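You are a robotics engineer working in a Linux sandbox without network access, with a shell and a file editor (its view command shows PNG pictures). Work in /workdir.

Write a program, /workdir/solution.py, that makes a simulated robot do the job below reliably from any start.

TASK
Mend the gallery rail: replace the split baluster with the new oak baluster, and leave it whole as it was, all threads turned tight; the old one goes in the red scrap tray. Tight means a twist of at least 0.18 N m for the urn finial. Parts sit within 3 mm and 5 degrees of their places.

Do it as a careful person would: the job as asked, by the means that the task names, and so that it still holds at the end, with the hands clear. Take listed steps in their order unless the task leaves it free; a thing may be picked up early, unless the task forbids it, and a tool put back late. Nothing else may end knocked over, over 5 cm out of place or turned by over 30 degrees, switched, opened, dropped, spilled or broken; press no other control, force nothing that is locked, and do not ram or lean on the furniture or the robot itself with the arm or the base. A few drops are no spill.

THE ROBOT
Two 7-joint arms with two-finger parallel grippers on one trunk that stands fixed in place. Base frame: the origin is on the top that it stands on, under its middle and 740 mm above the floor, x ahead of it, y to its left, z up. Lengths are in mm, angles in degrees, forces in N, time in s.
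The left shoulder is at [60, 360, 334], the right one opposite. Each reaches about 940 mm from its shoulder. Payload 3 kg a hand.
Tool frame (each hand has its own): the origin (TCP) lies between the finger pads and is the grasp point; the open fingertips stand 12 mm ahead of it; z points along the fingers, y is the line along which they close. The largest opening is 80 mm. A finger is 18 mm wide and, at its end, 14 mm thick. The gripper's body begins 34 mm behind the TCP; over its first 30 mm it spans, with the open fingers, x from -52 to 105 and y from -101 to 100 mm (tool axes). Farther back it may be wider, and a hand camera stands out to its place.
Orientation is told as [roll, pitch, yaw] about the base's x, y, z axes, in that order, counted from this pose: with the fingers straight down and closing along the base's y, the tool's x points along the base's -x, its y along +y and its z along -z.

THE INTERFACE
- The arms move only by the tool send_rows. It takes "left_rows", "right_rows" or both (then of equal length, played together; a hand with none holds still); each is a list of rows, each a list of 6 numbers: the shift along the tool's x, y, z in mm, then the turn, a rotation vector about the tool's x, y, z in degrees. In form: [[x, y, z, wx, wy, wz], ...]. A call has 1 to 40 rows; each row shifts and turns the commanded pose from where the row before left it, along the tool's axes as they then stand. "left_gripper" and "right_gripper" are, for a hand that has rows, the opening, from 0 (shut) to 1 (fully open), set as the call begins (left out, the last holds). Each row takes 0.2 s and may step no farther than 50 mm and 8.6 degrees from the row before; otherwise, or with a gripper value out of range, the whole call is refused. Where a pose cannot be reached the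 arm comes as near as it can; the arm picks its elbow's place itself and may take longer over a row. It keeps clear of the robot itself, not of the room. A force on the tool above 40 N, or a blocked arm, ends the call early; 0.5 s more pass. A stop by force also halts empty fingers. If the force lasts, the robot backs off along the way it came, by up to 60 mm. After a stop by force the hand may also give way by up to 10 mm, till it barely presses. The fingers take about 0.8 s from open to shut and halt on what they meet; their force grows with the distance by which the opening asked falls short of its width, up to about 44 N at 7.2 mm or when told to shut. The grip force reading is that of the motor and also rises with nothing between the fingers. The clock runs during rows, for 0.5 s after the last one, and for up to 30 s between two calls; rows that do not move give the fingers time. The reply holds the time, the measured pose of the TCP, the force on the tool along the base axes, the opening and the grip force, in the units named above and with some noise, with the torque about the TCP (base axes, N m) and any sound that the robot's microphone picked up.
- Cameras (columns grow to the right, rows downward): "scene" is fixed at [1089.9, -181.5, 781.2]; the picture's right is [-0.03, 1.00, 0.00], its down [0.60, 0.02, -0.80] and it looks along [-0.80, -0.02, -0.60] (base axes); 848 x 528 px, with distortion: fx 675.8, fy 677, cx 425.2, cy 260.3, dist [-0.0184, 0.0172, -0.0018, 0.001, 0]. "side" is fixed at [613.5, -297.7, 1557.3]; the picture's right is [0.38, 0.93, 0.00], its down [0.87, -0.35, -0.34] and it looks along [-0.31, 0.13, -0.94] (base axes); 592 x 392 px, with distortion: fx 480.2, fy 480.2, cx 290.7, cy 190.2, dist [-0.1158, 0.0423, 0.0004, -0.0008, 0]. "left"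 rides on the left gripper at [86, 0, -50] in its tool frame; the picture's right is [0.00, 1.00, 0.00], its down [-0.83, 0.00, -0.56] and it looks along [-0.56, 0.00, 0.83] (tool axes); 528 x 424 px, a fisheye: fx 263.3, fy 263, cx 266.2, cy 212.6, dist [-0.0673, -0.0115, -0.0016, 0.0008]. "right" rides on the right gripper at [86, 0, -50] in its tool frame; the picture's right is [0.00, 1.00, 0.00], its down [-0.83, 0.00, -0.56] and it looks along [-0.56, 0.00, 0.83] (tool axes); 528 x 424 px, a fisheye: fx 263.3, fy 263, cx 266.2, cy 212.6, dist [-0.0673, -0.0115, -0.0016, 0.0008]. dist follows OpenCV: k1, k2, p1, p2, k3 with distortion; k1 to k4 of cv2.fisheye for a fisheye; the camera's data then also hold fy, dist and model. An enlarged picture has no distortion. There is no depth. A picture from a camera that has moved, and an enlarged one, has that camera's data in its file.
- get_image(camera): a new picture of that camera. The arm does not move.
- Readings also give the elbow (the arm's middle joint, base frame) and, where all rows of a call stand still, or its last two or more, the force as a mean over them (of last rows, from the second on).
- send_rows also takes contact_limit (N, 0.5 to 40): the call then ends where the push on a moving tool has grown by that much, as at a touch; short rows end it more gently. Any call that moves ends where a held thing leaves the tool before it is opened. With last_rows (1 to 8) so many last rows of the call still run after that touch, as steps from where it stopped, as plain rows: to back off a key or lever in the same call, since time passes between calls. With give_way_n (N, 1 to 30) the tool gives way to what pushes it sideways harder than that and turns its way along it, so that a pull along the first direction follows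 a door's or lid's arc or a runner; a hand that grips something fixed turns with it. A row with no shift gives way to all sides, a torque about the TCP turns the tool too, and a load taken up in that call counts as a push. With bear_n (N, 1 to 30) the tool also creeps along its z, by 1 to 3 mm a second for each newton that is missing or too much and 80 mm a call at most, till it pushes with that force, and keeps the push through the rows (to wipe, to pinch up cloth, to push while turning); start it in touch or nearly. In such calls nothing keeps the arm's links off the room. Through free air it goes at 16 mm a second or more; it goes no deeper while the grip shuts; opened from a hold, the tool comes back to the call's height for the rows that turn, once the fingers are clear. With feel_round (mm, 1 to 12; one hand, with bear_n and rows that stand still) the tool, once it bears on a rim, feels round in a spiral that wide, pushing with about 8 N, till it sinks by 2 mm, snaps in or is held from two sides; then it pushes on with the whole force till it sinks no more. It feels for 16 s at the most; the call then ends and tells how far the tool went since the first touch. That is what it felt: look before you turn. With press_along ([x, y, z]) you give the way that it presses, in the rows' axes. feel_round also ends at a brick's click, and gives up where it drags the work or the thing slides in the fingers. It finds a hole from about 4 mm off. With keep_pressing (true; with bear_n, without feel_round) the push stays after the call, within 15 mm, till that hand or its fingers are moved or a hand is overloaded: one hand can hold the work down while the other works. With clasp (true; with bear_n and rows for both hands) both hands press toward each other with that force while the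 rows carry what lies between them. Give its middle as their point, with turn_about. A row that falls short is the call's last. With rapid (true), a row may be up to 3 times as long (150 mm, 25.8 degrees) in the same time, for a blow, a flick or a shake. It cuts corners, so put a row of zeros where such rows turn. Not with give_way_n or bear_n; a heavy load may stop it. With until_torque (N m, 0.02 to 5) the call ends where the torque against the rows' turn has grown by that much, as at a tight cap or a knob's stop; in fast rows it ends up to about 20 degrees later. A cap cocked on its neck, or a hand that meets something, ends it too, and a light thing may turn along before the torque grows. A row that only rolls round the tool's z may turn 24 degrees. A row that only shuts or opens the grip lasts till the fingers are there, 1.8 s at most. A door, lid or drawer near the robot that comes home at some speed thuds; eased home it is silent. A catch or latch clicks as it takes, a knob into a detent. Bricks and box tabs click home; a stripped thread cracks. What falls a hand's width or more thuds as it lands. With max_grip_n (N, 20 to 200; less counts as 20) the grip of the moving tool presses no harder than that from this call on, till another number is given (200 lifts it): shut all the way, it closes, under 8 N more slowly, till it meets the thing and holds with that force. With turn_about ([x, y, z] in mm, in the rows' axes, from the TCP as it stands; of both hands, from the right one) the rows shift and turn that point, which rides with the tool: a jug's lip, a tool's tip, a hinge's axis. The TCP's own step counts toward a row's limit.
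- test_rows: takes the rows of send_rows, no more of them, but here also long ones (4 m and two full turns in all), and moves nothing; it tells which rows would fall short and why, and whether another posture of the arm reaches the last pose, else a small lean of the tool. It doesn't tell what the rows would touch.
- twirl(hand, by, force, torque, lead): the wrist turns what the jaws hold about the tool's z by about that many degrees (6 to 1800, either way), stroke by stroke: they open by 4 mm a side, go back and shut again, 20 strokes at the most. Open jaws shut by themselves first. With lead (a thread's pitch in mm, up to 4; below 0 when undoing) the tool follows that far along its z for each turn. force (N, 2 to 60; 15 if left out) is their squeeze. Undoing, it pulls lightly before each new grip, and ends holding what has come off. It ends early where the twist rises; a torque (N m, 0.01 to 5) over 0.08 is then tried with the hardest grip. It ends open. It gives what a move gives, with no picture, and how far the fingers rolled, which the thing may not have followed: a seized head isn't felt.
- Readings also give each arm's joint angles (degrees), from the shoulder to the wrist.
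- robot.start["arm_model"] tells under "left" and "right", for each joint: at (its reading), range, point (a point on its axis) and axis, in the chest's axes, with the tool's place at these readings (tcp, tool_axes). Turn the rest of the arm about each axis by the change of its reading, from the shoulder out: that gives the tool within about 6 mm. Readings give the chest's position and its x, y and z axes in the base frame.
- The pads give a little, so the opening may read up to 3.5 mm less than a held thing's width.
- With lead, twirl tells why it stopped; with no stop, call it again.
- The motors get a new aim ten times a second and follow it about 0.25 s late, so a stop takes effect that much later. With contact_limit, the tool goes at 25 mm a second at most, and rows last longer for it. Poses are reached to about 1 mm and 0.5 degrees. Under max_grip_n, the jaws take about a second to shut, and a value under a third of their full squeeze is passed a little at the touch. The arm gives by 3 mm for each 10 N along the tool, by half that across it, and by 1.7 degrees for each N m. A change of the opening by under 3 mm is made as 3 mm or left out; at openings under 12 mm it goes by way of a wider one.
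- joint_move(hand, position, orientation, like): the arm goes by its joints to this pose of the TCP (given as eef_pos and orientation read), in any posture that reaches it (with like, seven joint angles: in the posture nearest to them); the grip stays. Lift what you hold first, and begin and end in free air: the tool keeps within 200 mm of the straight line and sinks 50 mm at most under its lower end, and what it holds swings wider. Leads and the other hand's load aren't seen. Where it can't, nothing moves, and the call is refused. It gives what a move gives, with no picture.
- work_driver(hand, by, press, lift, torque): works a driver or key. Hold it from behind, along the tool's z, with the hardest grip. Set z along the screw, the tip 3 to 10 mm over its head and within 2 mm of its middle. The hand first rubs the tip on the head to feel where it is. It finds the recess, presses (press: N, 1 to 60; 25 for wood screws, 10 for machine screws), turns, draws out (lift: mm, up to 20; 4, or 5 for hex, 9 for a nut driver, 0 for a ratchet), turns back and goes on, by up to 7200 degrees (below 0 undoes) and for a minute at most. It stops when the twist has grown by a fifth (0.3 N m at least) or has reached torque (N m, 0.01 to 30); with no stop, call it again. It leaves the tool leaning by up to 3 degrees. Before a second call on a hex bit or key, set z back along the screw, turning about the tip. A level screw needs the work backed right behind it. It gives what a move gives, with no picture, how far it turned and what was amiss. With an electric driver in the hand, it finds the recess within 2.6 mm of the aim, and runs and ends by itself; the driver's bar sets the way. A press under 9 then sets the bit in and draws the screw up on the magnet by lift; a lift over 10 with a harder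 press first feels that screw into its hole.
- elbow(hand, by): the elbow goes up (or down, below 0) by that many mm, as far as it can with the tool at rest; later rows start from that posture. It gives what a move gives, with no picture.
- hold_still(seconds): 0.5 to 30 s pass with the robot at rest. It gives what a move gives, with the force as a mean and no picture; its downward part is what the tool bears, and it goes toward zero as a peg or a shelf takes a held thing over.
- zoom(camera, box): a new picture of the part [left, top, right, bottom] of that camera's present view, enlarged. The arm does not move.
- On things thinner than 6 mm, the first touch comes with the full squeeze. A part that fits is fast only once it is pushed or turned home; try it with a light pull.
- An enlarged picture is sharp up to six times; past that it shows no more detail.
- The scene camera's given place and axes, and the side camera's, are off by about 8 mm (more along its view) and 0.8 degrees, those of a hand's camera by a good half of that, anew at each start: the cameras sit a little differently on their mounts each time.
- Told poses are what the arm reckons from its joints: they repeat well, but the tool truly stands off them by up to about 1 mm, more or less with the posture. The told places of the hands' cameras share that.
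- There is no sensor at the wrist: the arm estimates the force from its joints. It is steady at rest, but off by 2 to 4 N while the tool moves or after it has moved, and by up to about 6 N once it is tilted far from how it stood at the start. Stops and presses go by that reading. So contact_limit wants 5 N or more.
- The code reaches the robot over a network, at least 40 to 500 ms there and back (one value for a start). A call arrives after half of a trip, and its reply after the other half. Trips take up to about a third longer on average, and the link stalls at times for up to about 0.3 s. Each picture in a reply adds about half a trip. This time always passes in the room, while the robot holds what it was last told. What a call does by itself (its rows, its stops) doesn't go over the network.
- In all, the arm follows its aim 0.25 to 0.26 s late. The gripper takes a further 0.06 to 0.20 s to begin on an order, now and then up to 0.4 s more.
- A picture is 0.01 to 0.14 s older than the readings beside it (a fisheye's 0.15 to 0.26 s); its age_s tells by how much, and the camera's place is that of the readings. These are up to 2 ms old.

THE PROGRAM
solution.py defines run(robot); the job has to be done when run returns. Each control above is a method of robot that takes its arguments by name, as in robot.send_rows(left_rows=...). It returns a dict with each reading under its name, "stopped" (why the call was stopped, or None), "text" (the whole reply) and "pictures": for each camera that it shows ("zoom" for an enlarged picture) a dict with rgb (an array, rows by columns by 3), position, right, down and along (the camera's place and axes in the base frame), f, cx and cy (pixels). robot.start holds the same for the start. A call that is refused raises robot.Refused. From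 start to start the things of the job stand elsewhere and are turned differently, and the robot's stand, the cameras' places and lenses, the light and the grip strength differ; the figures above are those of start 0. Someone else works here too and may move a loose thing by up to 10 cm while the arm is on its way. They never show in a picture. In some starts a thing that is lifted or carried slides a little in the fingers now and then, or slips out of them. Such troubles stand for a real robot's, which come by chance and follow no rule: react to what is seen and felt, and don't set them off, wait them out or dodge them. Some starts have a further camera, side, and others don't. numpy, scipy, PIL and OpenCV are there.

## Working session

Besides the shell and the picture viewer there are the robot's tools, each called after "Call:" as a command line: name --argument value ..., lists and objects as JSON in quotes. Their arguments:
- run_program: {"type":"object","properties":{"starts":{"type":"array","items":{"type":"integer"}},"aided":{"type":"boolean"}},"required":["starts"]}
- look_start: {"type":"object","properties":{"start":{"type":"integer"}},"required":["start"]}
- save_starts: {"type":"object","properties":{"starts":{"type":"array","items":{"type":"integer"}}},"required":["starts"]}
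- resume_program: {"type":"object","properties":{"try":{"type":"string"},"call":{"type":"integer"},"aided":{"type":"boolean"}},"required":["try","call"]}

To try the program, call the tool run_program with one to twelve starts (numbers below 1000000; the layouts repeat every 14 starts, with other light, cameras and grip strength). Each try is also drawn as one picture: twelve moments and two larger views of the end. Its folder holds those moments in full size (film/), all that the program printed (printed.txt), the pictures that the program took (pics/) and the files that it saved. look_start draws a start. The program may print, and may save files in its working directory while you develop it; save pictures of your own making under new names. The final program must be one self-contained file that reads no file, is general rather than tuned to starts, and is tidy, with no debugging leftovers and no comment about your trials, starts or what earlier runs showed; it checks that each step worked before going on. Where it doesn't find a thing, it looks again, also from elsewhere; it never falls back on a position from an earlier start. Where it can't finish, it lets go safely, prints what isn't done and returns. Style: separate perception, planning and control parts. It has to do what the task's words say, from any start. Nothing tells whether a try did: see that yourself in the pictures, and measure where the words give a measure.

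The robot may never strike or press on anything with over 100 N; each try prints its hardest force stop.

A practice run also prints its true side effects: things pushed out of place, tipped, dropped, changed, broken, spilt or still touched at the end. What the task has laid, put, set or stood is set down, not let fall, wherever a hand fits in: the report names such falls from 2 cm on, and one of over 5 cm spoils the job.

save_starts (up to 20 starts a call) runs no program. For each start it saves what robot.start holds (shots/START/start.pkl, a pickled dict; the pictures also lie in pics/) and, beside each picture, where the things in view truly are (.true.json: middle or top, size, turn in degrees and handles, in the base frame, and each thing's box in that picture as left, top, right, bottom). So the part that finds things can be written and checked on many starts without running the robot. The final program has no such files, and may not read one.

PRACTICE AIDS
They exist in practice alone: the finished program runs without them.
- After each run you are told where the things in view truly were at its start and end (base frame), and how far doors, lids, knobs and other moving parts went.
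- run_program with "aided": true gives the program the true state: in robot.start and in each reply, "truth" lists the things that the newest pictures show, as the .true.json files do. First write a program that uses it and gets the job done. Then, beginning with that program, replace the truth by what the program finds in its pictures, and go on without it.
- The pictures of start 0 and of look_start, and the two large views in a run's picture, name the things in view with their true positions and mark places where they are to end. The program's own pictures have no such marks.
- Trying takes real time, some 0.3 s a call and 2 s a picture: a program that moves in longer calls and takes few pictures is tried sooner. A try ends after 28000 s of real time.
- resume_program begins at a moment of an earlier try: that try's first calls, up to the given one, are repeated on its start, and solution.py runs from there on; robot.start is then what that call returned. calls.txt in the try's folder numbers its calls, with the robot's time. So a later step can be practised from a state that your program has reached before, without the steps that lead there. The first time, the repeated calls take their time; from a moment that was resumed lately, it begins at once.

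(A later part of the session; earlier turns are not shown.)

```bash
cd /workdir; cat src/20_sight.py src/25_scene.py
```

```text
# =============================================================================
# Perception: pictures, and the pose of a part from its edges
# =============================================================================

CAMERA_ON_TOOL = pose((86, 0, -50), rotation(Y * -34.29) @ np.c_[Y, -X, Z])


class Mount:
    """Where a hand's camera truly sits on its tool."""

    def __init__(self):
        self.pose = CAMERA_ON_TOOL


class View:
    """A picture of a hand's camera. The cover is the part of the hand that blocks the view."""

    def __init__(self, picture, mount, cover=Shape()):
        self.picture, self.mount = picture, mount
        self.rgb = picture["rgb"]
        self.height, self.width = self.rgb.shape[:2]
        axes = Rotation.from_matrix(np.c_[picture["right"], picture["down"], picture["along"]]).as_matrix()
        self.tool = pose(picture["position"], axes) @ inverse(CAMERA_ON_TOOL)
        self.cover = cover

    @property
    def camera(self):
        return self.tool @ self.mount.pose

    @cached_property
    def logarithm(self):
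        return np.log(cv2.GaussianBlur(self.rgb.astype(np.float32), (0, 0), 0.6) + 20)

    @cached_property
    def colours(self):
        red, green, blue = np.moveaxis(np.log(cv2.GaussianBlur(self.rgb.astype(np.float32), (0, 0), 1) + 8), 2, 0)
        warmth, yellowness = red - green, green - blue
        return {"table": (warmth < -0.15) & (np.abs(yellowness) < 0.13),
                "wood": (warmth > 0.03) & (warmth < 0.45) & (yellowness > 0.05),
                "red": warmth > 0.45,
                "blue": (warmth < -0.15) & (yellowness < -0.35)}

    def colours_at(self, points, others=Shape()):
        """Which of the points this view shows, and which of them show each colour."""
        pixels, seen = self.project(points)
        seen[seen] = ~(self.cover.at(self.tool) + others).hides(self.camera[:3, 3], points[seen])
        u, v = np.moveaxis(np.rint(pixels * seen[..., None]).astype(int), -1, 0)
        return seen, {name: mask[v, u] & seen for name, mask in self.colours.items()}

    def project(self, points):
        """Pixels of points, and which of them lie in the picture."""
        p = self.picture
        x, y, z = np.moveaxis(apply(inverse(self.camera), points), -1, 0)
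        if p.get("model") == "fisheye":
            radius = np.maximum(np.hypot(x, y), 1e-9)
            angle = np.arctan2(radius, z)
            bent = angle * np.polyval([*p["dist"][::-1], 1], angle ** 2)
            u, v, seen = x * bent / radius, y * bent / radius, (angle < 1.3) & (bent < 0.97)
        else:
            u, v, seen = x / np.maximum(z, 1), y / np.maximum(z, 1), z > 1
        u, v = u * p["f"] + p["cx"], v * p.get("fy", p["f"]) + p["cy"]
        return np.stack([u, v], -1), seen & (u > 2) & (u < self.width - 3) & (v > 2) & (v < self.height - 3)

    def visible_edges(self, shape, others, most):
        """Points on the outline and the creases of a shape that this view shows."""
        eye = self.camera[:3, 3]
        point, _, normal_a, normal_b = shape.edges.transpose(1, 0, 2)
        sight = unit(eye - point)
        a, b = (sight * normal_a).sum(1), (sight * normal_b).sum(1)
        crease = (np.minimum(a, b) > 0) & ((normal_a * normal_b).sum(1) < 0.8)
        edges = shape.edges[(a * b < 0) | crease]
        pixels, seen = self.project(edges[:, 0])
        step = np.linalg.norm(self.project(edges[:, 0] + edges[:, 1] * EDGE_SPACING)[0] - pixels, axis=1)
        edges, step = edges[seen], step[seen]
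        keep = np.diff(np.floor(np.cumsum(step) / max(4.0, step.sum() / (2 * most))), prepend=0) > 0
        edges = edges[keep]
        return edges[~(shape.blank() + others + self.cover.at(self.tool)).hides(eye, edges[:, 0])]

    def edges_across(self, pixels, normals, reach, count=6):
        """Offsets along the normals and strengths of the clearest edges that cross them."""
        offsets = np.arange(-reach - 2, reach + 3)
        line = pixels[:, None] + normals[:, None] * offsets[:, None]
        tangents = normals[:, None, ::-1] * [1, -1]
        profile = np.mean([cv2.remap(self.logarithm, (line + tangents * k).astype(np.float32), None,
                                     cv2.INTER_LINEAR, borderMode=cv2.BORDER_REPLICATE)
                           for k in (-3, -1.5, 0, 1.5, 3)], 0)
        slope = np.linalg.norm(profile[:, 2:] - profile[:, :-2], axis=2)
        before, here, after = slope[:, :-2], slope[:, 1:-1], slope[:, 2:]
        strength = np.where((here > before) & (here >= after), here ** 2 / (here ** 2 + 0.12 ** 2), 0)
        place = offsets[2:-2] + 0.5 * (after - before) / np.maximum(2 * here - before - after, 1e-6)
        order = np.argsort(-strength * (1 - 0.3 * np.abs(offsets[2:-2]) / reach), axis=1)[:, :count]
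        return np.take_along_axis(place, order, 1), np.take_along_axis(strength, order, 1)


Fit = namedtuple("Fit", "pose match count information")


def edge_observations(views, shape, others, centre, spread):
    """For each edge point: how it moves with the pose, the picture's edges near it, and its pixels per mm."""
    found = []
    for view in views:
        edges = view.visible_edges(shape, others, 1200 // max(len(views), 2))
        if len(edges) < 8:
            continue
        points = edges[:, 0]
        pixels = view.project(points)[0]
        along = unit(view.project(points + edges[:, 1] * 0.1)[0] - pixels)
        normals = along[:, ::-1] * [1, -1]
        slide = np.stack([((view.project(points + axis * 0.1)[0] - pixels) * normals).sum(1) / 0.1
                          for axis in centre[:3, :3].T], 1)
        motion = np.c_[slide, np.radians(np.cross(apply(inverse(centre), points), slide))]
        reach = int(np.clip(2.5 * np.percentile(np.linalg.norm(motion * spread, axis=1), 80), 4, 70))
        found.append((motion, *view.edges_across(pixels, normals, reach), np.linalg.norm(slide, axis=1)))
    return [np.concatenate(column) for column in zip(*found)]


def align(observations, starts, width, prior, stiffness):
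    """Draws each start onto the picture's edges; gives the best change of pose, its match and its information."""
    motion, places, strengths, scale = observations
    fine = np.hypot(0.7, 0.15 * scale)
    change = starts
    for blur in np.r_[np.geomspace(1, 0.08, 8), 0, 0, 0]:
        tolerance = np.hypot(fine, blur * np.linalg.norm(motion * width, axis=1))
        miss = places - (change @ motion.T)[..., None]
        weights = strengths * np.exp(-0.5 * (miss / (1.5 * tolerance[:, None])) ** 2)
        best = weights.argmax(2)[..., None]
        miss, match = (np.take_along_axis(a, best, 2)[..., 0] for a in (miss, weights))
        weight = match / tolerance ** 2 * min(1.0, 150 / len(motion))
        information = (motion.T * weight[:, None]) @ motion
        pull = (weight * miss) @ motion + (prior - change) * stiffness
        change = change + np.linalg.solve(information + np.diag(stiffness), pull[..., None])[..., 0]
    winner = np.argmax(match.mean(1) - 0.002 * ((change - prior) ** 2 * stiffness).sum(1))
    return change[winner], match[winner].mean(), information[winner]


def fit_pose(views, shape, guess, spread, others=Shape(), pivot=None):
    """The pose near the guess at which the shape's edges lie best on those in the pictures.

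    spread: how far the guess may be off along and about the axes of the pivot,
    which is the guess itself unless given.
    """
    pivot = guess if pivot is None else pivot
    spread = np.array(spread, float)
    total, random = np.zeros(6), np.random.default_rng(0)
    for search, tries in ((spread, 48), (np.minimum(spread, [1.5] * 3 + [0.7] * 3), 12),
                          (np.minimum(spread, [0.4] * 3 + [0.2] * 3), 1)):
        centre = pivot @ twist(total)
        observations = edge_observations(views, shape.at(centre @ inverse(pivot) @ guess), others, centre, search)
        if not observations:
            return Fit(guess, 0.0, 0, np.zeros((6, 6)))
        starts = np.r_[np.zeros((1, 6)), random.normal(0, search, (tries - 1, 6))]
        change, match, information = align(observations, starts, search / 3, -total, spread ** -2.0)
        total = untwist(twist(total) @ twist(change))
    return Fit(pivot @ twist(total) @ inverse(pivot) @ guess, match, len(observations[0]), information)


def zoom_boxes(view, shape, others, margin, largest=190):
    """Square parts of the picture that together show the shape."""
    points = view.visible_edges(shape, others, 600)[:, 0]
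    if len(points) < 8:
        return []
    pixels = view.project(points)[0]
    pad = margin * view.picture["f"] / np.linalg.norm(points - view.camera[:3, 3], axis=1).min() + 4
    long = pixels[:, np.argmax(np.ptp(pixels, axis=0))]
    count = min(int(np.ptp(long) / largest) + 1, 3)
    groups = ((long - long.min()) / (np.ptp(long) + 1) * count).astype(int)
    boxes = []
    for group in np.unique(groups):
        low, high = pixels[groups == group].min(0), pixels[groups == group].max(0)
        side = int(np.clip((high - low).max() + 2 * pad, 70, 300))
        left, top = np.clip((low + high - side) / 2, 0, [view.width - side, view.height - side]).astype(int).tolist()
        boxes.append([left, top, left + side, top + side])
    return boxes


def solve_mount(sightings):
    """The camera's place on the tool and the frame's pose, from fits of the frame made from several tool poses.

    Each sighting is the tool's pose, the mount that the fit assumed, and the fit.
    """
    arm_error = np.diag(np.array([0.4] * 3 + [0.06] * 3) ** 2)
    first = sightings[0][2].pose
    frame = flat_pose(*first[:2, 3], 0, heading(first[:3, 0]))
    whiteners = [np.linalg.inv(np.linalg.cholesky(np.linalg.inv(fit.information + 1e-3 * np.eye(6)) + arm_error))
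                 for _, _, fit in sightings]

    def residuals(x):
        mount, found = CAMERA_ON_TOOL @ twist(x[:6]), frame @ twist(x[6:])
        misses = [whitener @ untwist(inverse(fit.pose) @ tool @ assumed @ inverse(tool @ mount) @ found)
                  for (tool, assumed, fit), whitener in zip(sightings, whiteners)]
        return np.r_[np.ravel(misses), x[:3] / 5, x[3:6] / 0.6, x[8] / 0.4, x[9:11] / 0.05]

    result = least_squares(residuals, np.zeros(12), loss="soft_l1", f_scale=2)
    misfit = np.sqrt(np.mean(result.fun[:6 * len(sightings)].reshape(-1, 6) ** 2, axis=1))
    return CAMERA_ON_TOOL @ twist(result.x[:6]), frame @ twist(result.x[6:]), misfit


# =============================================================================
# Perception: the table from above, and where things lie on it
# =============================================================================

CELL = 5.0
GRID = np.stack(np.meshgrid(np.arange(-500, 950, CELL), np.arange(-800, 800, CELL), [0.0], indexing="ij"), -1)[:, :, 0]


def on_grid(layer, points):
    index = np.rint((np.asarray(points)[..., :2] - GRID[0, 0, :2]) / CELL).astype(int)
    index = np.clip(index, 0, np.array(layer.shape) - 1)
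    return layer[index[..., 0], index[..., 1]]


def room_inside(mask):
    return (ndimage.distance_transform_edt(mask) - ndimage.distance_transform_edt(~mask)) * CELL


class Table:
    """Where the table top is, and where it has been seen bare."""

    def __init__(self):
        self.bare = np.zeros(GRID.shape[:2], bool)
        self.inside = np.full(self.bare.shape, -1000.0)

    def map(self, views):
        bare = ndimage.binary_opening(np.any([view.colours_at(GRID)[1]["table"] for view in views], 0), iterations=2)
        labels, count = ndimage.label(bare)
        if not count:
            raise Trouble("the table is not in sight")
        self.bare = labels == np.argmax(np.bincount(labels.ravel())[1:]) + 1
        outline = cv2.convexHull(np.argwhere(self.bare)[:, ::-1].astype(np.int32))
        self.inside = room_inside(cv2.fillConvexPoly(np.zeros(bare.shape, np.uint8), outline, 1) > 0)

    def depth(self, points):
        """How far points lie inside the table's edge."""
        return on_grid(self.inside, points)


def colour_layers(views, colour, height, others):
    """For a level above the table: how much it looks like a thing of that colour, and how much like the table."""
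    shown, thing, table = np.zeros((3,) + GRID.shape[:2], np.float32)
    for view in views:
        seen, colours = view.colours_at(GRID + Z * height, others)
        shown += seen
        thing += colours[colour]
        table += colours["table"]
    shown = np.maximum(shown, 1)
    return (thing - table) / shown, (np.minimum(2 * table, shown) - thing) / shown


def outline_candidates(views, colour, slabs, allowed, others=Shape(), count=4):
    """Flat poses at which slabs (length, width, height) of that colour show against the table, the best first."""
    layers = [colour_layers(views, colour, height, others) for _, _, height in slabs]
    yaws = np.arange(0, 180, 180 if slabs[0][0] == slabs[0][1] else 4)
    scores = np.zeros((len(yaws),) + allowed.shape, np.float32)
    for (length, width, _), (thing, table) in zip(slabs, layers):
        span = np.arange(-int(length / CELL / 2) - 12, int(length / CELL / 2) + 13) * CELL
        x, y = np.meshgrid(span, span, indexing="ij")
        for score, yaw in zip(scores, np.radians(yaws)):
            beyond = np.maximum(np.abs(x * np.cos(yaw) + y * np.sin(yaw)) - length / 2,
                                np.abs(y * np.cos(yaw) - x * np.sin(yaw)) - width / 2)
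            for layer, kernel in ((thing, np.clip(0.5 - beyond / CELL, 0, 1)), (table, (beyond > 4) & (beyond < 20))):
                score += cv2.filter2D(layer, -1, (kernel / kernel.sum()).astype(np.float32)) / len(slabs)
    best, found = np.where(allowed, scores.max(0), -1), []
    while len(found) < count and best.max() > 0.4:
        cell = np.unravel_index(np.argmax(best), best.shape)
        found.append(flat_pose(*GRID[cell], yaws[np.argmax(scores[:, cell[0], cell[1]])]))
        best[np.linalg.norm(GRID - GRID[cell], axis=-1) < 30] = -1
    return found


def share_of_colour(views, points, colour, others):
    """The share of these points that the views show in that colour, and how many they show at all."""
    looks = [view.colours_at(points, others) for view in views]
    shown = sum(seen.sum() for seen, _ in looks)
    return sum(colours[colour].sum() for _, colours in looks) / max(shown, 1), shown


# =============================================================================
# Perception: what is known of the scene
# =============================================================================

CLUTTER_HEIGHT = 280.0


class Scene:
    """The parts of the job, the table, and whatever else stands on it."""

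    def __init__(self):
        self.table = Table()
        self.clutter = Boxes.spanning((-500, 950, -800, 800, 0, CLUTTER_HEIGHT))
        self.frame = Part("gallery base", FRAME_KIND)
        self.balusters = [Part("baluster", BALUSTER_KIND, flat_pose(x, 0, BALUSTER_SEAT)) for x in MORTISES]
        self.sub_rail = Part("sub rail", SUB_RAIL_KIND, flat_pose(0, 0, POST_TOP))
        self.top_rail = Part("top rail", TOP_RAIL_KIND, flat_pose(0, 0, TOP_RAIL_SEAT))
        self.finials = [Part("finial", FINIAL_KIND, flat_pose(x, 0, FINIAL_SEAT)) for x in STUDS]
        self.new = Part("new baluster", BALUSTER_KIND)
        self.tray = Part("scrap tray", TRAY_KIND)
        self.split = None
        self.parts = [self.frame, *self.balusters, self.sub_rail, self.top_rail, *self.finials, self.new, self.tray]
        for part in self.parts:
            if part.seat is not None:
                part.put(part.seat, self.frame)

    def seated(self):
        return [part for part in self.parts if part.base is self.frame]

    def loose(self):
        return [part for part in self.parts if part.base is None and part.offset is not None]

    def standing(self, skip=()):
        """The parts with a known place, apart from those in a hand."""
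        seated = self.seated() if self.frame.offset is not None else []
        return [part for part in self.loose() + seated if part not in skip]

    def assembly(self):
        """The frame with all that sits in it, as one shape."""
        return sum((part.kind.shape.at(part.offset) for part in self.seated()), FRAME)

    def screens(self, skip=()):
        """The parts as obstacles to the view. The tray is open, so it hides nothing."""
        return sum((part.kind.shape.blank().at(part.pose) for part in self.standing(skip) if part is not self.tray),
                   Shape())

    def boxes(self, skip=()):
        return sum((part.kind.boxes.at(part.pose) for part in self.standing(skip)), Boxes())

    def obstacles(self, skip=()):
        return self.boxes(skip) + self.clutter

    def footprint(self, parts):
        """Distance of each grid cell from these parts, seen from above."""
        mask = np.zeros(GRID.shape[:2], np.uint8)
        for part in parts:
            boxes = part.kind.boxes.at(part.pose)
            corners = boxes.centre[:, None] + (boxes.half[:, None] * CORNERS) @ boxes.axes.transpose(0, 2, 1)
            cells = np.rint((corners.reshape(-1, 3) - GRID[0, 0])[:, 1::-1] / CELL).astype(np.int32)
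            cv2.fillConvexPoly(mask, cv2.convexHull(cells), 1)
        return ndimage.distance_transform_edt(mask == 0) * CELL if mask.any() else np.full(mask.shape, 1000.0)

    def mark_clutter(self, feet):
        """Takes every patch of the table that is neither bare nor explained for a tall obstacle."""
        table = self.table
        near_parts = self.footprint(self.standing())
        near_robot = np.min([np.linalg.norm(GRID - foot, axis=-1) for foot in feet], 0) < 150
        near_robot |= np.linalg.norm(GRID, axis=-1) < 100
        unknown = ~table.bare & (table.inside > 10) & (near_parts > 70) & ~near_robot
        unknown = ndimage.binary_opening(unknown, iterations=3)
        table.bare |= (near_parts < 30) & (table.inside > 0) & ~near_robot
        spans = []
        for column in range(0, unknown.shape[1] - 10, 10):
            for rows, in ndimage.find_objects(ndimage.label(unknown[:, column:column + 10].any(1))[0]):
                columns = column + np.flatnonzero(unknown[rows, column:column + 10].any(0))
                low, high = GRID[rows.start, columns[0]], GRID[rows.stop - 1, columns[-1]]
                spans.append((low[0], high[0], low[1], high[1], 0, CLUTTER_HEIGHT))
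        self.clutter = Boxes.spanning(*spans)

    def nearest_work(self, foot):
        """The end of the gallery that lies nearest to an arm's foot."""
        if self.frame.offset is None:
            return X * 250
        ends = apply(self.frame.pose, [X * x for x in STUDS])
        return ends[np.argmin(np.linalg.norm(ends - foot, axis=1))]

    def within_room(self, points):
        """Not negative where a hand is over the table or high in front of the robot."""
        x, y, z = points.T
        high = np.minimum.reduce([z - 350, x, 720 - x, 520 - np.abs(y)])
        return np.maximum(self.table.depth(points) + 100, high)
```

```bash
cd /workdir; cat src/30_arm.py src/35_plan.py
```

```text
# =============================================================================
# Planning: the robot's shape and free ways for it
# =============================================================================

FULL_OPENING = 80.0
HAND_BODY = Boxes.spanning((-22, 22, -101, 101, -60, -34), (-32, 32, -101, 101, -112, -60),
                           (-52, -20, -20, 20, -80, -40), (66, 106, -20, 20, -76, -33),
                           (30, 80, -8, 8, -108, -58))
MAST = (np.array([[-15 - 0.2 * (z - 100), 0, z] for z in range(100, 900, 30)]
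                 + [[x, 0, 75] for x in (-70, -25, 15, 45)] + [[0, 0, 15]], float),
        np.array([26.0] * 27 + [36] * 4 + [55]))
FIXED_SPHERES = 3     # an arm's first spheres never move
TRUNK_SPHERES = 11    # foot, shoulder and upper arm, which its own wrist can meet
WRIST_SPHERES = 20    # the spheres from here on belong to the wrist


def hand_boxes(opening):
    y = opening / 2
    fingers = [(-9.5, 9.5, side * (y + inner), side * (y + outer), z0, z1)
               for side in (-1, 1)
               for inner, outer, z0, z1 in ((0, 15, -6, 12.5), (3, 26, -34, -6))]
    return HAND_BODY + Boxes.spanning(*fingers)


class Arm:
    """Kinematics and collision spheres of one arm, for many postures at once."""

    def __init__(self, model, chest):
        self.home = np.array(model["at"])
        self.low, self.high = np.array(model["range"]).T
        self.points = apply(chest, model["point"])
        self.axes = unit(np.array(model["axis"]) @ chest[:3, :3].T)
        self.cross = np.array([np.cross(np.eye(3), axis) for axis in self.axes])
        self.tool = chest @ pose(model["tcp"], Rotation.from_matrix(np.transpose(model["tool_axes"])).as_matrix())
        self.foot = self.points[0] * [1, 1, 0]
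        self.mirror = -np.sign(self.foot[1])
        self.q = self.home.copy()
        self.opening = FULL_OPENING
        self.load = Boxes()

    def chain(self, q):
        """Points and axes of the joints, and the tool's pose."""
        angle = np.radians(np.atleast_2d(q) - self.home)[..., None, None]
        R, t = np.tile(np.eye(3), (len(angle), 1, 1)), 0.0
        points, axes = [], []
        for i, K in enumerate(self.cross):
            points.append(R @ self.points[i] + t)
            axes.append(R @ self.axes[i])
            R = R @ (np.eye(3) + np.sin(angle[:, i]) * K + (1 - np.cos(angle[:, i])) * (K @ K))
            t = points[-1] - R @ self.points[i]
        T = np.tile(np.eye(4), (len(angle), 1, 1))
        T[:, :3, :3], T[:, :3, 3] = R, t
        return np.stack(points, 1), np.stack(axes, 1), T @ self.tool

    def tool_at(self, q):
        return self.chain(q)[2]

    def may_reach(self, poses):
        """A quick test by the distance from the shoulder to the point above the hand."""
        span = np.linalg.norm([apply(T, -Z * 207) - self.points[1] for T in poses], axis=1)
        return span.min() > 170 and span.max() < 800

    def solve(self, T, seeds, rounds=40):
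        """Postures for the tool pose T, each by least motion from its seed, and which of them reach it."""
        q = np.array(seeds, float, ndmin=2)
        for _ in range(rounds):
            points, axes, tool = self.chain(q)
            spin = Rotation.from_matrix(T[:3, :3] @ tool[:, :3, :3].transpose(0, 2, 1)).as_rotvec()
            error = np.c_[(T[:3, 3] - tool[:, :3, 3]) / 300, spin]
            size = np.linalg.norm(error, axis=1)
            if size.max() < 1e-4:
                break
            J = np.concatenate([np.cross(axes, tool[:, None, :3, 3] - points) / 300, axes], 2)
            H = J.transpose(0, 2, 1) @ J + (1e-5 + 0.05 * size ** 2)[:, None, None] * np.eye(6)
            q = np.clip(q + np.degrees(J @ np.linalg.solve(H, error[..., None]))[..., 0], self.low, self.high)
        return q, size < 1e-3

    def spheres(self, q):
        """Centres and radii of spheres that cover the links, and the tool's pose."""
        points, axes, tool = self.chain(q)
        S, E, W = points[:, 1], points[:, 3], points[:, 4]
        a2, a4, a6 = (self.mirror * axes[:, i] for i in (1, 3, 5))
        upper = unit(points[:, 2] - S)
        fore = axes[:, 4] * np.sign((axes[:, 4] * (W - E)).sum(1))[:, None]
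        tcp, z = tool[:, :3, 3], tool[:, :3, 2]
        cover = [(S - Z * 305, 88), (S - Z * 230, 65), (S - Z * 170, 58),
                 (S - Z * 115 - a2 * 15, 58), (S - Z * 60 - a2 * 40, 58), (S - a2 * 72, 58), (S, 60),
                 (S + a2 * 72, 58), (S + upper * 60 + a2 * 40, 58), (S + upper * 115 + a2 * 15, 58),
                 (S + upper * 170, 58), (S + upper * 225, 58), ((S + upper * 225 + E) / 2 - a4 * 25, 58),
                 (E - a4 * 52, 57), (E, 57), (E + a4 * 52, 57), ((E + W - fore * 300) / 2 + a4 * 20, 58),
                 (W - fore * 285, 58), (W - fore * 230, 58), (W - fore * 175 + a6 * 45, 45),
                 (W - fore * 130 + a6 * 75, 36), (W - fore * 85 + a6 * 85, 36), (W - fore * 40 + a6 * 80, 42),
                 (W + a6 * 75, 50), (W + a6 * 15, 52), ((W + tcp - z * 207) / 2, 52)]
        cover += [(tcp - z * back, 48) for back in (270, 240, 205, 170, 135)]
        return np.stack([c for c, _ in cover], 1), np.array([r for _, r in cover], float), tool

    def hull(self, q):
        """Spheres round the whole arm and its hand in one posture."""
        centres, radii, tool = self.spheres(q)
        hand = [(0, y, -72) for y in (-75, -25, 25, 75)] + [(80, 0, -60), (0, -35, -10), (0, 35, -10)]
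        return np.r_[centres[0], apply(tool[0], hand)], np.r_[radii, [56] * 4, [38] * 3]

    def rest_posture(self, towards):
        """Hand high, the shoulder square to a point and the upper arm leaning away from it."""
        bearing = np.clip(heading(towards - self.foot), -125, 125)
        return np.array([bearing * self.axes[0, 2], -28, 0, 62, 0, 110, -45.0])


Reach = namedtuple("Reach", "arm q score")
LINK_MARGIN = 8.0
TRAVEL_MARGIN = 18.0
JOINT_MARGIN = 2.5


class Planner:
    """Finds postures and ways that keep clear of the robot and of what stands on the table."""

    def __init__(self, arms, scene):
        self.arms, self.scene = arms, scene
        self.random = np.random.default_rng(0)

    def other(self, arm):
        return next(a for a in self.arms.values() if a is not arm)

    def rest_posture(self, arm):
        return arm.rest_posture(self.scene.nearest_work(arm.foot))

    def hand_gap(self, poses, boxes, skip=()):
        """Free room between boxes that ride on the tool and the things on the table."""
        return boxes.gap(np.asarray(poses), self.scene.obstacles(skip))

    def gaps(self, arm, q, boxes, skip=(), other_rests=False):
        """Free room round the links, and round the hand, in each posture."""
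        centres, radii, tool = arm.spheres(q)
        other = self.other(arm)
        fixed, fixed_radii = (np.concatenate(pair) for pair in zip(
            MAST, other.hull(self.rest_posture(other) if other_rests else other.q)))
        moving, r = centres[:, FIXED_SPHERES:], radii[FIXED_SPHERES:]
        trunk, trunk_radii = centres[:, :TRUNK_SPHERES], radii[:TRUNK_SPHERES]
        wrist, wrist_radii = centres[:, WRIST_SPHERES:], radii[WRIST_SPHERES:]
        square = (moving ** 2).sum(-1)[..., None] + (fixed ** 2).sum(-1) - 2 * moving @ fixed.T
        link = np.minimum.reduce([
            (np.sqrt(np.maximum(square, 0)) - r[:, None] - fixed_radii).min((1, 2)),
            (np.linalg.norm(wrist[:, :, None] - trunk[:, None], axis=-1)
             - wrist_radii[:, None] - trunk_radii).min((1, 2)),
            (wrist[..., 2] - wrist_radii).min(1)])
        solids = self.scene.obstacles(skip)
        if len(solids.half):
            link = np.minimum(link, (solids.distance(wrist[:, 2:]) - wrist_radii[2:, None]).min((1, 2)))
        near = np.concatenate([centres[:, :WRIST_SPHERES], np.broadcast_to(fixed, (len(tool),) + fixed.shape)], 1)
        near = (near - tool[:, None, :3, 3]) @ tool[:, :3, :3]
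        room = boxes.distance(near) - np.r_[radii[:WRIST_SPHERES], fixed_radii][:, None]
        return np.minimum(link, room.min((1, 2))), boxes.gap(tool, solids)

    def reach(self, arm, path, opening, skip=(), margin=4.0, near=None):
        """The best posture at path[0] from which the tool can follow the path on straight lines."""
        boxes = hand_boxes(opening)
        steps = np.array([path[0]] + [T for a, b in zip(path, path[1:]) for T in interpolate(a, b, 45, 15)])
        hand_room = self.hand_gap(steps, boxes, skip).min()
        if (hand_room < margin or boxes.lowest(steps).min() < 0.5 or not arm.may_reach(path)
                or self.scene.within_room(steps[:, :3, 3]).min() < 0):
            return None
        near = arm.q if near is None else near
        seeds = self.random.uniform([-60, -70, -90, 60, -120, 0, -200], [60, 70, 90, 170, 120, 150, 110], (60, 7))
        seeds[:, 0] += heading(path[0][:3, 3] - arm.foot) * arm.axes[0, 2]
        q, reached = arm.solve(steps[0], np.r_[[near], np.clip(seeds, arm.low, arm.high)], 25)
        track = q[reached][:, None]
        for T in steps[1:]:
            if len(track):
                q, reached = arm.solve(T, track[:, -1], 8)
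                reached &= np.abs(q - track[:, -1]).max(1) < 30
                track = np.concatenate([track, q[:, None]], 1)[reached]
        slack = np.minimum(track - arm.low, arm.high - track).min((1, 2), initial=99)
        track, slack = track[slack > JOINT_MARGIN], slack[slack > JOINT_MARGIN]
        if not len(track):
            return None
        room = self.gaps(arm, track.reshape(-1, 7), boxes, skip, True)[0].reshape(len(track), -1).min(1)
        elbow = arm.chain(track[:, -1])[0][:, 3, 2]
        score = (np.minimum(room, 45) / 45 + np.minimum(slack, 15) / 15 + min(hand_room, 20) / 20
                 + np.minimum(elbow, 600) / 200 - np.abs(track[:, 0] - near).mean(1) / 150 - 3)
        score[(room < LINK_MARGIN) | (elbow < 400)] = -np.inf
        best = np.argmax(score)
        return Reach(arm, track[best, 0], score[best]) if np.isfinite(score[best]) else None

    def route(self, arm, goal):
        """Postures between which the arm can move straight by its joints, the last being the goal."""
        boxes = hand_boxes(arm.opening) + arm.load
        carrying = len(arm.load.half) > 0

        def measures(q):
            link, hand = self.gaps(arm, q, boxes)
            points, _, tool = arm.chain(q)
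            rows = [link, np.minimum(hand, boxes.lowest(tool)), points[:, 3, 2], self.scene.within_room(tool[:, :3, 3])]
            if carrying:
                rows += [self.scene.table.depth(tool[:, :3, 3]), -tool[:, 2, 2] * 100, -tool[:, 2, 3]]
            return np.transpose(rows)

        ends = measures(np.array([arm.q, goal])).min(0)
        wanted = np.array([TRAVEL_MARGIN, TRAVEL_MARGIN, 450, 0, 40, 85, -380][:len(ends)])
        least = np.minimum(wanted, ends - np.array([1, 1, 30, 20, 10, 12, 40][:len(ends)]))

        def free(a, b):
            count = int(np.abs(b - a).max() / 2) + 2
            return (measures(np.linspace(a, b, count)) >= least).all()

        way = [arm.q, goal] if free(arm.q, goal) else self.search(arm, goal, free)
        for _ in range(40 if len(way) > 2 else 0):
            i, j = np.sort(self.random.choice(len(way) - 1, 2, replace=len(way) < 3))
            a, b = (way[k] + self.random.uniform() * (way[k + 1] - way[k]) for k in (i, j))
            if i < j and free(a, b):
                way = way[:i + 1] + [a, b] + way[j + 1:]
        short = [way[0]]
        while len(way) > 1:
            way = way[next((j for j in range(len(way) - 1, 1, -1) if free(way[0], way[j])), 1):]
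            short.append(way[0])
        return short[1:]

    def search(self, arm, goal, free):
        """Grows a tree of free moves from each end until the two meet."""
        trees = [([arm.q], [None]), ([goal], [None])]

        def grow(tree, target):
            nodes, parents = tree
            index = int(np.argmin(np.linalg.norm(np.array(nodes) - target, axis=1)))
            for _ in range(8):
                gap = np.linalg.norm(target - nodes[index])
                step = nodes[index] + (target - nodes[index]) * min(1, 20 / max(gap, 1e-9))
                if not free(nodes[index], step):
                    break
                nodes.append(step)
                parents.append(index)
                index = len(nodes) - 1
                if gap <= 20:
                    return index, True
            return index, False

        def branch(tree, index):
            return [] if index is None else branch(tree, tree[1][index]) + [tree[0][index]]

        for attempt in range(2500):
            this, that = trees[attempt % 2], trees[1 - attempt % 2]
            middle = arm.q + (goal - arm.q) * self.random.uniform()
            target = np.clip(middle + self.random.normal(0, 15 + attempt / 25, 7), arm.low + 2, arm.high - 2)
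            tip, _ = grow(this, target)
            joint, met = grow(that, this[0][tip])
            if met:
                way = branch(this, tip) + branch(that, joint)[-2::-1]
                return way[::-1] if attempt % 2 else way
        raise Trouble("no free way for the arm")


# =============================================================================
# Planning: views, grasps and places to park
# =============================================================================

def viewing_pose(target, bearing, distance, lean=0.0):
    """A tool pose whose camera looks down at the target along a bearing, leaning further from the vertical by lean."""
    T = tool_down((0, 0, 0), bearing) @ turn(Y, -lean)
    sight = rotation(Y * -25) @ Z
    return shifted(T, target - apply(T, CAMERA_ON_TOOL[:3, 3] + sight * distance))


def backed(T, distance):
    return T @ pose(-Z * distance)


def raised(T, height):
    return shifted(T, Z * height)


def baluster_grasp(tilt):
    """On the top block, the fingers leaning by tilt from the axis and the camera facing the foot."""
    return backed(pose((0, 0, 123), rotation(Y * tilt)) @ turn(X, 180), 8)


# grasps: tool poses in the part's axes; turns: the part's symmetries about its z; width: what the fingers hold;
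# opening: of the fingers on the way; lift: how far it is raised; look: where the tool stands to see it, from the grasp
Handling = namedtuple("Handling", "grasps turns width opening lift look")
RAIL_LOOK = pose((70, 0, -150))
```

```bash
cd /workdir; cat src/40_control.py src/50_job.py dev/wrap.py dev/x1.py dev/build.sh dev/lib.py dev/bundle.py dev/fake.py
```

```text
# =============================================================================
# Control
# =============================================================================

STILL = [0.0] * 6


class Link:
    """Passes calls to the robot and keeps its newest readings."""

    def __init__(self, robot):
        self.robot = robot
        self.readings = dict(robot.start)
        self.hands = {name: Hand(self, name) for name in HANDS}

    def call(self, control, **arguments):
        try:
            reply = getattr(self.robot, control)(**arguments)
        except self.robot.Refused as refusal:
            raise Trouble(f"{control} was refused: {refusal}")
        self.readings.update(reply)
        for hand in self.hands.values():
            hand.arm.q, hand.arm.opening = hand.read("joint angles"), hand.width
        return reply


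class Hand:
    """One arm with its gripper and camera. Its poses are reckoned as its camera's are."""

    def __init__(self, link, name):
        self.link, self.name = link, name
        start = link.readings
        self.mount, self.calibrated = Mount(), False
        self.first_view = View(start["pictures"][name], self.mount)
        self.offset = self.first_view.tool[:3, 3] - self.read("eef_pos")
        self.arm = Arm(start["arm_model"][name], pose(start["chest position"] + self.offset, np.transpose(start["chest axes"])))
        self.aim = self.pose
        self.held = None

    def read(self, what):
        return np.array(self.link.readings[f"{self.name}_{what}"], float)

    @property
    def pose(self):
        axes = Rotation.from_euler("xyz", self.read("orientation"), degrees=True).as_matrix()
        return pose(self.read("eef_pos") + self.offset, axes @ FINGERS_DOWN)

    @property
    def width(self):
        return float(self.read("gripper_width"))

    def error(self):
        """From where the tool is to where it should be, in its own axes."""
        return untwist(inverse(self.pose) @ self.aim)

    def send(self, rows, **options):
        """Plays rows. Tells whether they ended early at the touch or the torque that was asked for."""
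        rows = np.round(rows, 4).tolist()
        for first in range(0, len(rows), 40):
            stopped = self.link.call("send_rows", **{f"{self.name}_rows": rows[first:first + 40]}, **options)["stopped"]
            if stopped:
                self.aim = self.pose
                if "as much as was asked" not in stopped:
                    raise Trouble(f"the {self.name} hand was stopped: {stopped}")
                return True
        return False

    def line(self, target, step=25.0, swing=6.0, trim=0.0, **options):
        """Goes straight to a pose, taking out that share of the present error. Tells whether a touch ended it."""
        way = [self.aim] + interpolate(self.aim, target, step, swing)
        rows = [untwist(inverse(a) @ b) for a, b in zip(way, way[1:])]
        rows[0] += trim * self.error()
        if self.send(rows, **options):
            return True
        self.aim = target
        error = self.error()
        if np.linalg.norm(error[:3]) > 12 or np.linalg.norm(error[3:]) > 5:
            self.aim = self.pose
            raise Trouble(f"the {self.name} arm fell short")
        return False

    def settle(self, shift=0.3, angle=0.15, tries=6):
        """Takes out what the joints' friction has left of the error across the fingers."""
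        for _ in range(tries):
            error = self.error()
            if np.abs(error[:2]).max() < shift and abs(error[2]) < 2 * shift and np.abs(error[3:]).max() < angle:
                break
            self.send([0.55 * error])

    def follow(self, postures):
        """Moves by the joints through postures, in steps short enough to keep to the planned way."""
        for goal in postures:
            ends = self.arm.tool_at([self.arm.q, goal])[:, :3, 3]
            count = int(max(np.abs(goal - self.arm.q)[:6].max() / 45, abs(goal - self.arm.q)[6] / 90,
                            np.linalg.norm(ends[1] - ends[0]) / 200)) + 1
            for q in np.linspace(self.arm.q, goal, count + 1)[1:]:
                T = self.arm.tool_at(q)[0]
                angles = Rotation.from_matrix(T[:3, :3] @ FINGERS_DOWN).as_euler("xyz", degrees=True)
                stopped = self.link.call("joint_move", hand=self.name, position=(T[:3, 3] - self.offset).tolist(),
                                         orientation=angles.tolist(), like=q.tolist())["stopped"]
                self.aim = self.pose if stopped else T
                if stopped:
                    raise Trouble(f"the {self.name} arm was stopped: {stopped}")

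    def open(self, width):
        if abs(width - self.width) > 2:
            self.send([STILL], **{f"{self.name}_gripper": min(width / FULL_OPENING, 1.0)})

    def close(self, force=200):
        self.send([STILL, STILL], max_grip_n=force, **{f"{self.name}_gripper": 0.0})

    def cover(self):
        boxes = hand_boxes(self.width)
        return solid(Boxes(*(a[[0, -4, -3, -2, -1]] for a in (boxes.centre, boxes.axes, boxes.half))), 0.8)

    def look(self):
        picture = self.link.call("get_image", camera=self.name)["pictures"][self.name]
        return View(picture, self.mount, self.cover())

    def close_ups(self, shape, others, margin):
        """Enlarged pictures of where the shape is expected."""
        expected = copy(self.first_view)
        expected.tool, expected.cover = self.pose, self.cover()
        return [View(self.link.call("zoom", camera=self.name, box=box)["pictures"]["zoom"], self.mount, expected.cover)
                for box in zoom_boxes(expected, shape, others, margin)]


# =============================================================================
# The job
# =============================================================================

class Job:

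    def __init__(self, robot):
        self.link = Link(robot)
        self.hands = self.link.hands
        self.scene = Scene()
        self.planner = Planner({name: hand.arm for name, hand in self.hands.items()}, self.scene)
        self.views = []

    # ---- moving about

    def other(self, hand):
        return next(h for h in self.hands.values() if h is not hand)

    def travel(self, hand, q):
        hand.follow(self.planner.route(hand.arm, q))

    def rest(self, hand):
        q = self.planner.rest_posture(hand.arm)
        if np.abs(q - hand.arm.q).max() > 8:
            self.travel(hand, q)

    def visit(self, hand, poses):
        """Goes to the first of these poses that it can reach; tells whether there was one."""
        for T in poses:
            reach = self.planner.reach(hand.arm, [T], hand.width, margin=TRAVEL_MARGIN)
            if reach:
                self.travel(hand, reach.q)
                hand.send([STILL])
                return True
        return False

    # ---- getting to know the scene

    def survey(self, hand, places):
        for x, y in places:
            target = np.array([x, y, 0.0])
            towards = heading(target - hand.arm.foot)
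            poses = [viewing_pose(target, towards + extra, 540) for extra in (180, 135, -135, 90, -90, 0)]
            if self.visit(hand, poses):
                self.views.append(hand.look())

    def find_gallery(self):
        scene = self.scene
        scene.table.map(self.views)
        slabs = [(394, 48, 176), (400, 62, 20)]
        best = None
        for guess in outline_candidates(self.views, "wood", slabs, scene.table.inside > 0):
            fits = [fit_pose([view], scene.assembly(), guess, (8, 8, 4, 0.6, 0.6, 3)) for view in self.views]
            fit = max(fits, key=lambda f: f.match * min(f.count, 300))
            if fit.match > 0.45 and (best is None or fit.match * min(fit.count, 300) > best.match * min(best.count, 300)):
                best = fit
        if best is None:
            raise Trouble("the gallery is not in sight")
        scene.frame.put(flat_pose(*best.pose[:2, 3], 0, heading(best.pose[:3, 0])))

    def calibrate(self, hand):
        """Measures where the camera sits on the tool, by looking at the gallery from several sides."""
        scene, sightings = self.scene, []
        shape = scene.assembly()
        target, yaw = apply(scene.frame.pose, Z * 110), heading(scene.frame.pose[:3, 0])
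        for bearing, lean in ((90, 15), (45, 0), (0, 0), (315, 0), (270, 15), (225, 0), (180, 0), (135, 0))[::1]:
            if not self.visit(hand, [viewing_pose(target, yaw + bearing, far, lean) for far in (330, 390)]):
                continue
            view = hand.look()
            self.views.append(view)
            rough = fit_pose([view], shape, scene.frame.pose, (7, 7, 5, 0.6, 0.6, 1.5))
            views = hand.close_ups(shape.at(rough.pose), Shape(), 3)
            fit = fit_pose(views, shape, rough.pose, (2, 2, 2, 0.6, 0.6, 0.6))
            if fit.match > 0.45:
                sightings.append((views[0].tool, hand.mount.pose, fit))
        if len(sightings) < 3:
            raise Trouble("the gallery could not be measured")
        hand.mount.pose, frame, misfit = solve_mount(sightings)
        scene.frame.put(frame)
        hand.calibrated = True


# ---------------- dev wrapper ----------------
import time as _time, pickle as _pickle, os as _os, sys as _sys
np.set_printoptions(suppress=True,linewidth=220,precision=2)
_T0=_time.time()
_LOG=open('log.txt','w',buffering=1)
def log(*a): print(*a,file=_LOG)
class Spy:
    def __init__(s,r,n=0): s.r=r; s.start=r.start; s.Refused=r.Refused; s.n=n; s.truth={}; s.last=r.start
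    def __getattr__(s,name):
        f=getattr(s.r,name)
        def g(**kw):
            t=_time.time(); s.n+=1
            try: r=f(**kw)
            except s.Refused as e: log(f'#{s.n}',name,'REFUSED',e,kw); raise
            h=kw.get('hand') or kw.get('camera') or ('left' if 'left_rows' in kw else 'right')
            k={a.replace(h+'_',''):(b if 'rows' not in a else f'{len(b)}:{np.sum(b,0).round(1).tolist()}') for a,b in kw.items() if a not in('hand','camera','position','orientation','like')}
            o=f"#{s.n} {_time.time()-_T0:.0f}s {name} {h[0]} {' '.join(f'{a}={b}' for a,b in k.items())}"
            if h+'_eef_pos' in r:
                s.last=r
                o+=f" t={r['time_s']} p={r[h+'_eef_pos']} o={r[h+'_orientation']} F={r[h+'_contact_force']} M={r[h+'_moment']} w={r[h+'_gripper_width']}/{r[h+'_grip_force']}".replace(', ',',')
                if 'like' in kw: o+=f" q={np.round(r[h+'_joint angles']).astype(int).tolist()} dq={np.abs(np.array(r[h+'_joint angles'])-kw['like']).max():.0f}".replace(', ',',')
                extra=[l for l in r['text'].split('\n') if not l.startswith(('left_','right_','time_s','chest')) and 'joints allow' not in l]
                if extra: o+='\n     >> '+' | '.join(extra)
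            log(o)
            if 'truth' in r and name in('get_image','zoom'):
                new=[f"{t['name'][:9]}{[int(v) for v in t['centre']]}/{t['yaw']:.0f}/{t['tilt']:.0f}".replace(' ','') for t in r['truth'] if 'centre' in t]
                ch=[x for x in new if x not in s.truth]
                for x in new: s.truth[x]=1
                if ch: log('     TRUTH',' '.join(ch))
            return r
        return g
_fit_pose=fit_pose
_FITS=[0]
def overlay(view,shape,others=Shape()):
    im=(255*(view.rgb/255.)**.7).astype('u1')
    e=view.visible_edges(shape,others,600)
    for u,v in view.project(e[:,0])[0]: cv2.circle(im,(int(round(u*16)),int(round(v*16))),8,(0,255,0),-1,cv2.LINE_AA,4)
    return cv2.copyMakeBorder(im,0,max(0,528-im.shape[0]),0,0,cv2.BORDER_CONSTANT)[:528]
def fit_pose(views,shape,guess,spread,others=Shape(),pivot=None):
    f=_fit_pose(views,shape,guess,spread,others,pivot); _FITS[0]+=1
    pv=guess if pivot is None else pivot
    log(f"   fit{_FITS[0]} {_sys._getframe(1).f_code.co_name} d={untwist(inverse(pv)@f.pose@inverse(guess)@pv)} at={f.pose[:3,3]} yaw={heading(f.pose[:3,0]):.2f} m={f.match:.2f} n={f.count} sd={np.sqrt(np.diag(np.linalg.inv(f.information+np.diag(np.array(spread,float)**-2))))}")
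    if views: cv2.imwrite(f'fit{_FITS[0]:03d}.jpg',np.hstack([overlay(v,shape.at(f.pose),others) for v in views[:4]])[...,::-1])
    return f
_solve_mount=solve_mount
def solve_mount(s):
    r=_solve_mount(s); log('   MOUNT',untwist(inverse(CAMERA_ON_TOOL)@r[0]),'frame',untwist(r[1]),'misfit',r[2]); return r
_Trouble_init=Trouble.__init__
def _ti(s,*a): _Trouble_init(s,*a); log('   TROUBLE',*a)
Trouble.__init__=_ti
def save(job,name):
    spy=job.link.robot; job.link.robot=None
    for v in job.views+[h.first_view for h in job.hands.values()]: v.__dict__.pop('logarithm',None); v.__dict__.pop('colours',None)
    class P(_pickle.Pickler):
        def persistent_id(s,o):
            if isinstance(o,type) and globals().get(o.__name__) is o and o.__name__ not in('Rotation',): return o.__name__
            if isinstance(o,Kind): return next(k for k,v in globals().items() if v is o and k.endswith('_KIND'))
    with open(f'state_{spy.n:04d}_{name}.pkl','wb') as f: P(f).dump(job)
    job.link.robot=spy; log('=== SAVED',spy.n,name)
def load(robot,pattern):
    import glob
    path=glob.glob(pattern)[0]
    class U(_pickle.Unpickler):
        def persistent_load(s,k): return globals()[k]
    job=U(open(path,'rb')).load(); job.link.robot=Spy(robot,int(_os.path.basename(path).split('_')[1]))
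    return job
def run(robot):
    job=Job(Spy(robot)); L,R=job.hands['left'],job.hands['right']
    job.rest(R)
    job.survey(L,[(400,250),(300,-50),(100,-150),(-50,150)])
    job.find_gallery()
    job.rest(R)
    job.calibrate(L)
    job.scene.table.map(job.views)
    job.rest(L)
    job.calibrate(R)
    save(job,'cal')
#!/bin/bash
# build.sh            -> final file ; build.sh dev/x.py -> dev build with wrapper and experiment
cd /workdir
if [ -z "$1" ]; then cat src/*.py > solution.py; else cat src/*.py dev/wrap.py "$1" > solution.py; fi
python3 -c "import ast;ast.parse(open('/workdir/solution.py').read())" && wc -l solution.py
import glob,sys,json,pickle,time
import numpy as np, cv2
from PIL import Image
sys.path.insert(0,'/workdir/dev')
from mont import mont
from cam import load_pic, rect
np.set_printoptions(suppress=True,linewidth=200,precision=2)
exec(''.join(open(f).read() for f in sorted(glob.glob('/workdir/src/*.py'))))
def overlay(view,shape,others=Shape(),gamma=.7,scale=1,most=1500):
    im=(255*(view.rgb/255.)**gamma).astype('u1')
    if scale!=1: im=cv2.resize(im,None,fx=scale,fy=scale,interpolation=cv2.INTER_CUBIC)
    e=view.visible_edges(shape,others,most)
    for u,v in (view.project(e[:,0])[0]+.5)*scale-.5:
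        cv2.circle(im,(int(round(u*16)),int(round(v*16))),8,(0,255,0),-1,cv2.LINE_AA,4)
    return im
def pic(run,n): return load_pic(glob.glob(f'/workdir/runs/{run:03d}_*/pics/{n:03d}_*.png')[0])
import lib
from lib import *
from scipy.spatial import cKDTree
lib.EDGE_SPACING=1.4993
def bundle(make,p0,groups,sig=1.0,iters=6,fixed=()):
    """groups: [views, fn(parts)->shape, pose, spread]"""
    names=[k for k in p0 if k not in fixed]; p=dict(p0); n=len(names); N=n+6*len(groups)
    for it in range(iters):
        parts=make(p); dparts=[make({**p,k:p[k]+1e-4}) for k in names]
        H=np.zeros((N,N)); g=np.zeros(N); ms=[]
        for gi,gr in enumerate(groups):
            views,fn,T,spread=gr
            S=fn(parts); D=[fn(d).edges[:,0] for d in dparts]
            D=np.array([(d-S.edges[:,0])/1e-4 if d.shape==S.edges[:,0].shape else 0*S.edges[:,0] for d in D])
            if it==0: T=gr[2]=fit_pose(views,S,T,spread).pose
            W=S.at(T); tree=cKDTree(W.edges[:,:2].reshape(-1,6)); m=[]
            for v in views:
                e=v.visible_edges(W,Shape(),1500)
                if len(e)<8: continue
                idx=tree.query(e[:,:2].reshape(-1,6))[1]; P=e[:,0]; px=v.project(P)[0]
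                nr=unit(v.project(P+e[:,1]*.1)[0]-px)[:,::-1]*[1,-1]
                sl=np.stack([((v.project(P+a*.1)[0]-px)*nr).sum(1)/.1 for a in T[:3,:3].T],1)
                sc=np.linalg.norm(sl,axis=1); tol=np.hypot(.7,sc*[.7,.5,.35,.25,.15,.12,.12,.12,.12,.12][it])
                pl,st=v.edges_across(px,nr,int(max(4,np.max(tol)*3)))
                w=st*np.exp(-.5*(pl/(1.5*tol[:,None]))**2); b=w.argmax(1); r=pl[np.arange(len(b)),b]; w=w.max(1); m+=list(w)
                J=np.zeros((len(P),N)); J[:,:n]=np.einsum('knj,nj->nk',D[:,idx],sl)
                J[:,n+6*gi:n+6*gi+6]=np.c_[sl,np.radians(np.cross(apply(inverse(T),P),sl))]
                w=w/tol**2; H+=(J.T*w)@J; g+=(w*r)@J
            ms.append(np.mean(m))
        pr=np.r_[np.full(n,sig**-2.),np.full(N-n,2.)]; g[:n]+=np.array([p0[k]-p[k] for k in names])*pr[:n]
        C=np.linalg.inv(H+np.diag(pr)); d=C@g
        for k,x in zip(names,d): p[k]+=x
        for gi,gr in enumerate(groups): gr[2]=gr[2]@twist(d[n+6*gi:n+6*gi+6])
    print('match',np.array(ms))
    print(' '.join(f'{k}={p[k]:.2f}({C[i,i]**.5:.2f})' for i,k in enumerate(names)))
    return p
def prof(pre,pts): return {f'{pre}{a}{i}':float(v) for i,q in enumerate(pts) for a,v in zip('rz',q)}
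def get(p,pre):
    o=[];i=0
    while f'{pre}r{i}' in p: o.append((p[f'{pre}r{i}'],p[f'{pre}z{i}'])); i+=1
    return o
from lib import *
def toolof(d,h): return pose(d[h+'_eef_pos'],Rotation.from_euler('xyz',d[h+'_orientation'],degrees=True).as_matrix()@FINGERS_DOWN)
class Fake:
    class Refused(Exception): pass
    def __init__(s,n): s.start=pickle.load(open(f'/workdir/shots/{n}/start.pkl','rb'))
```

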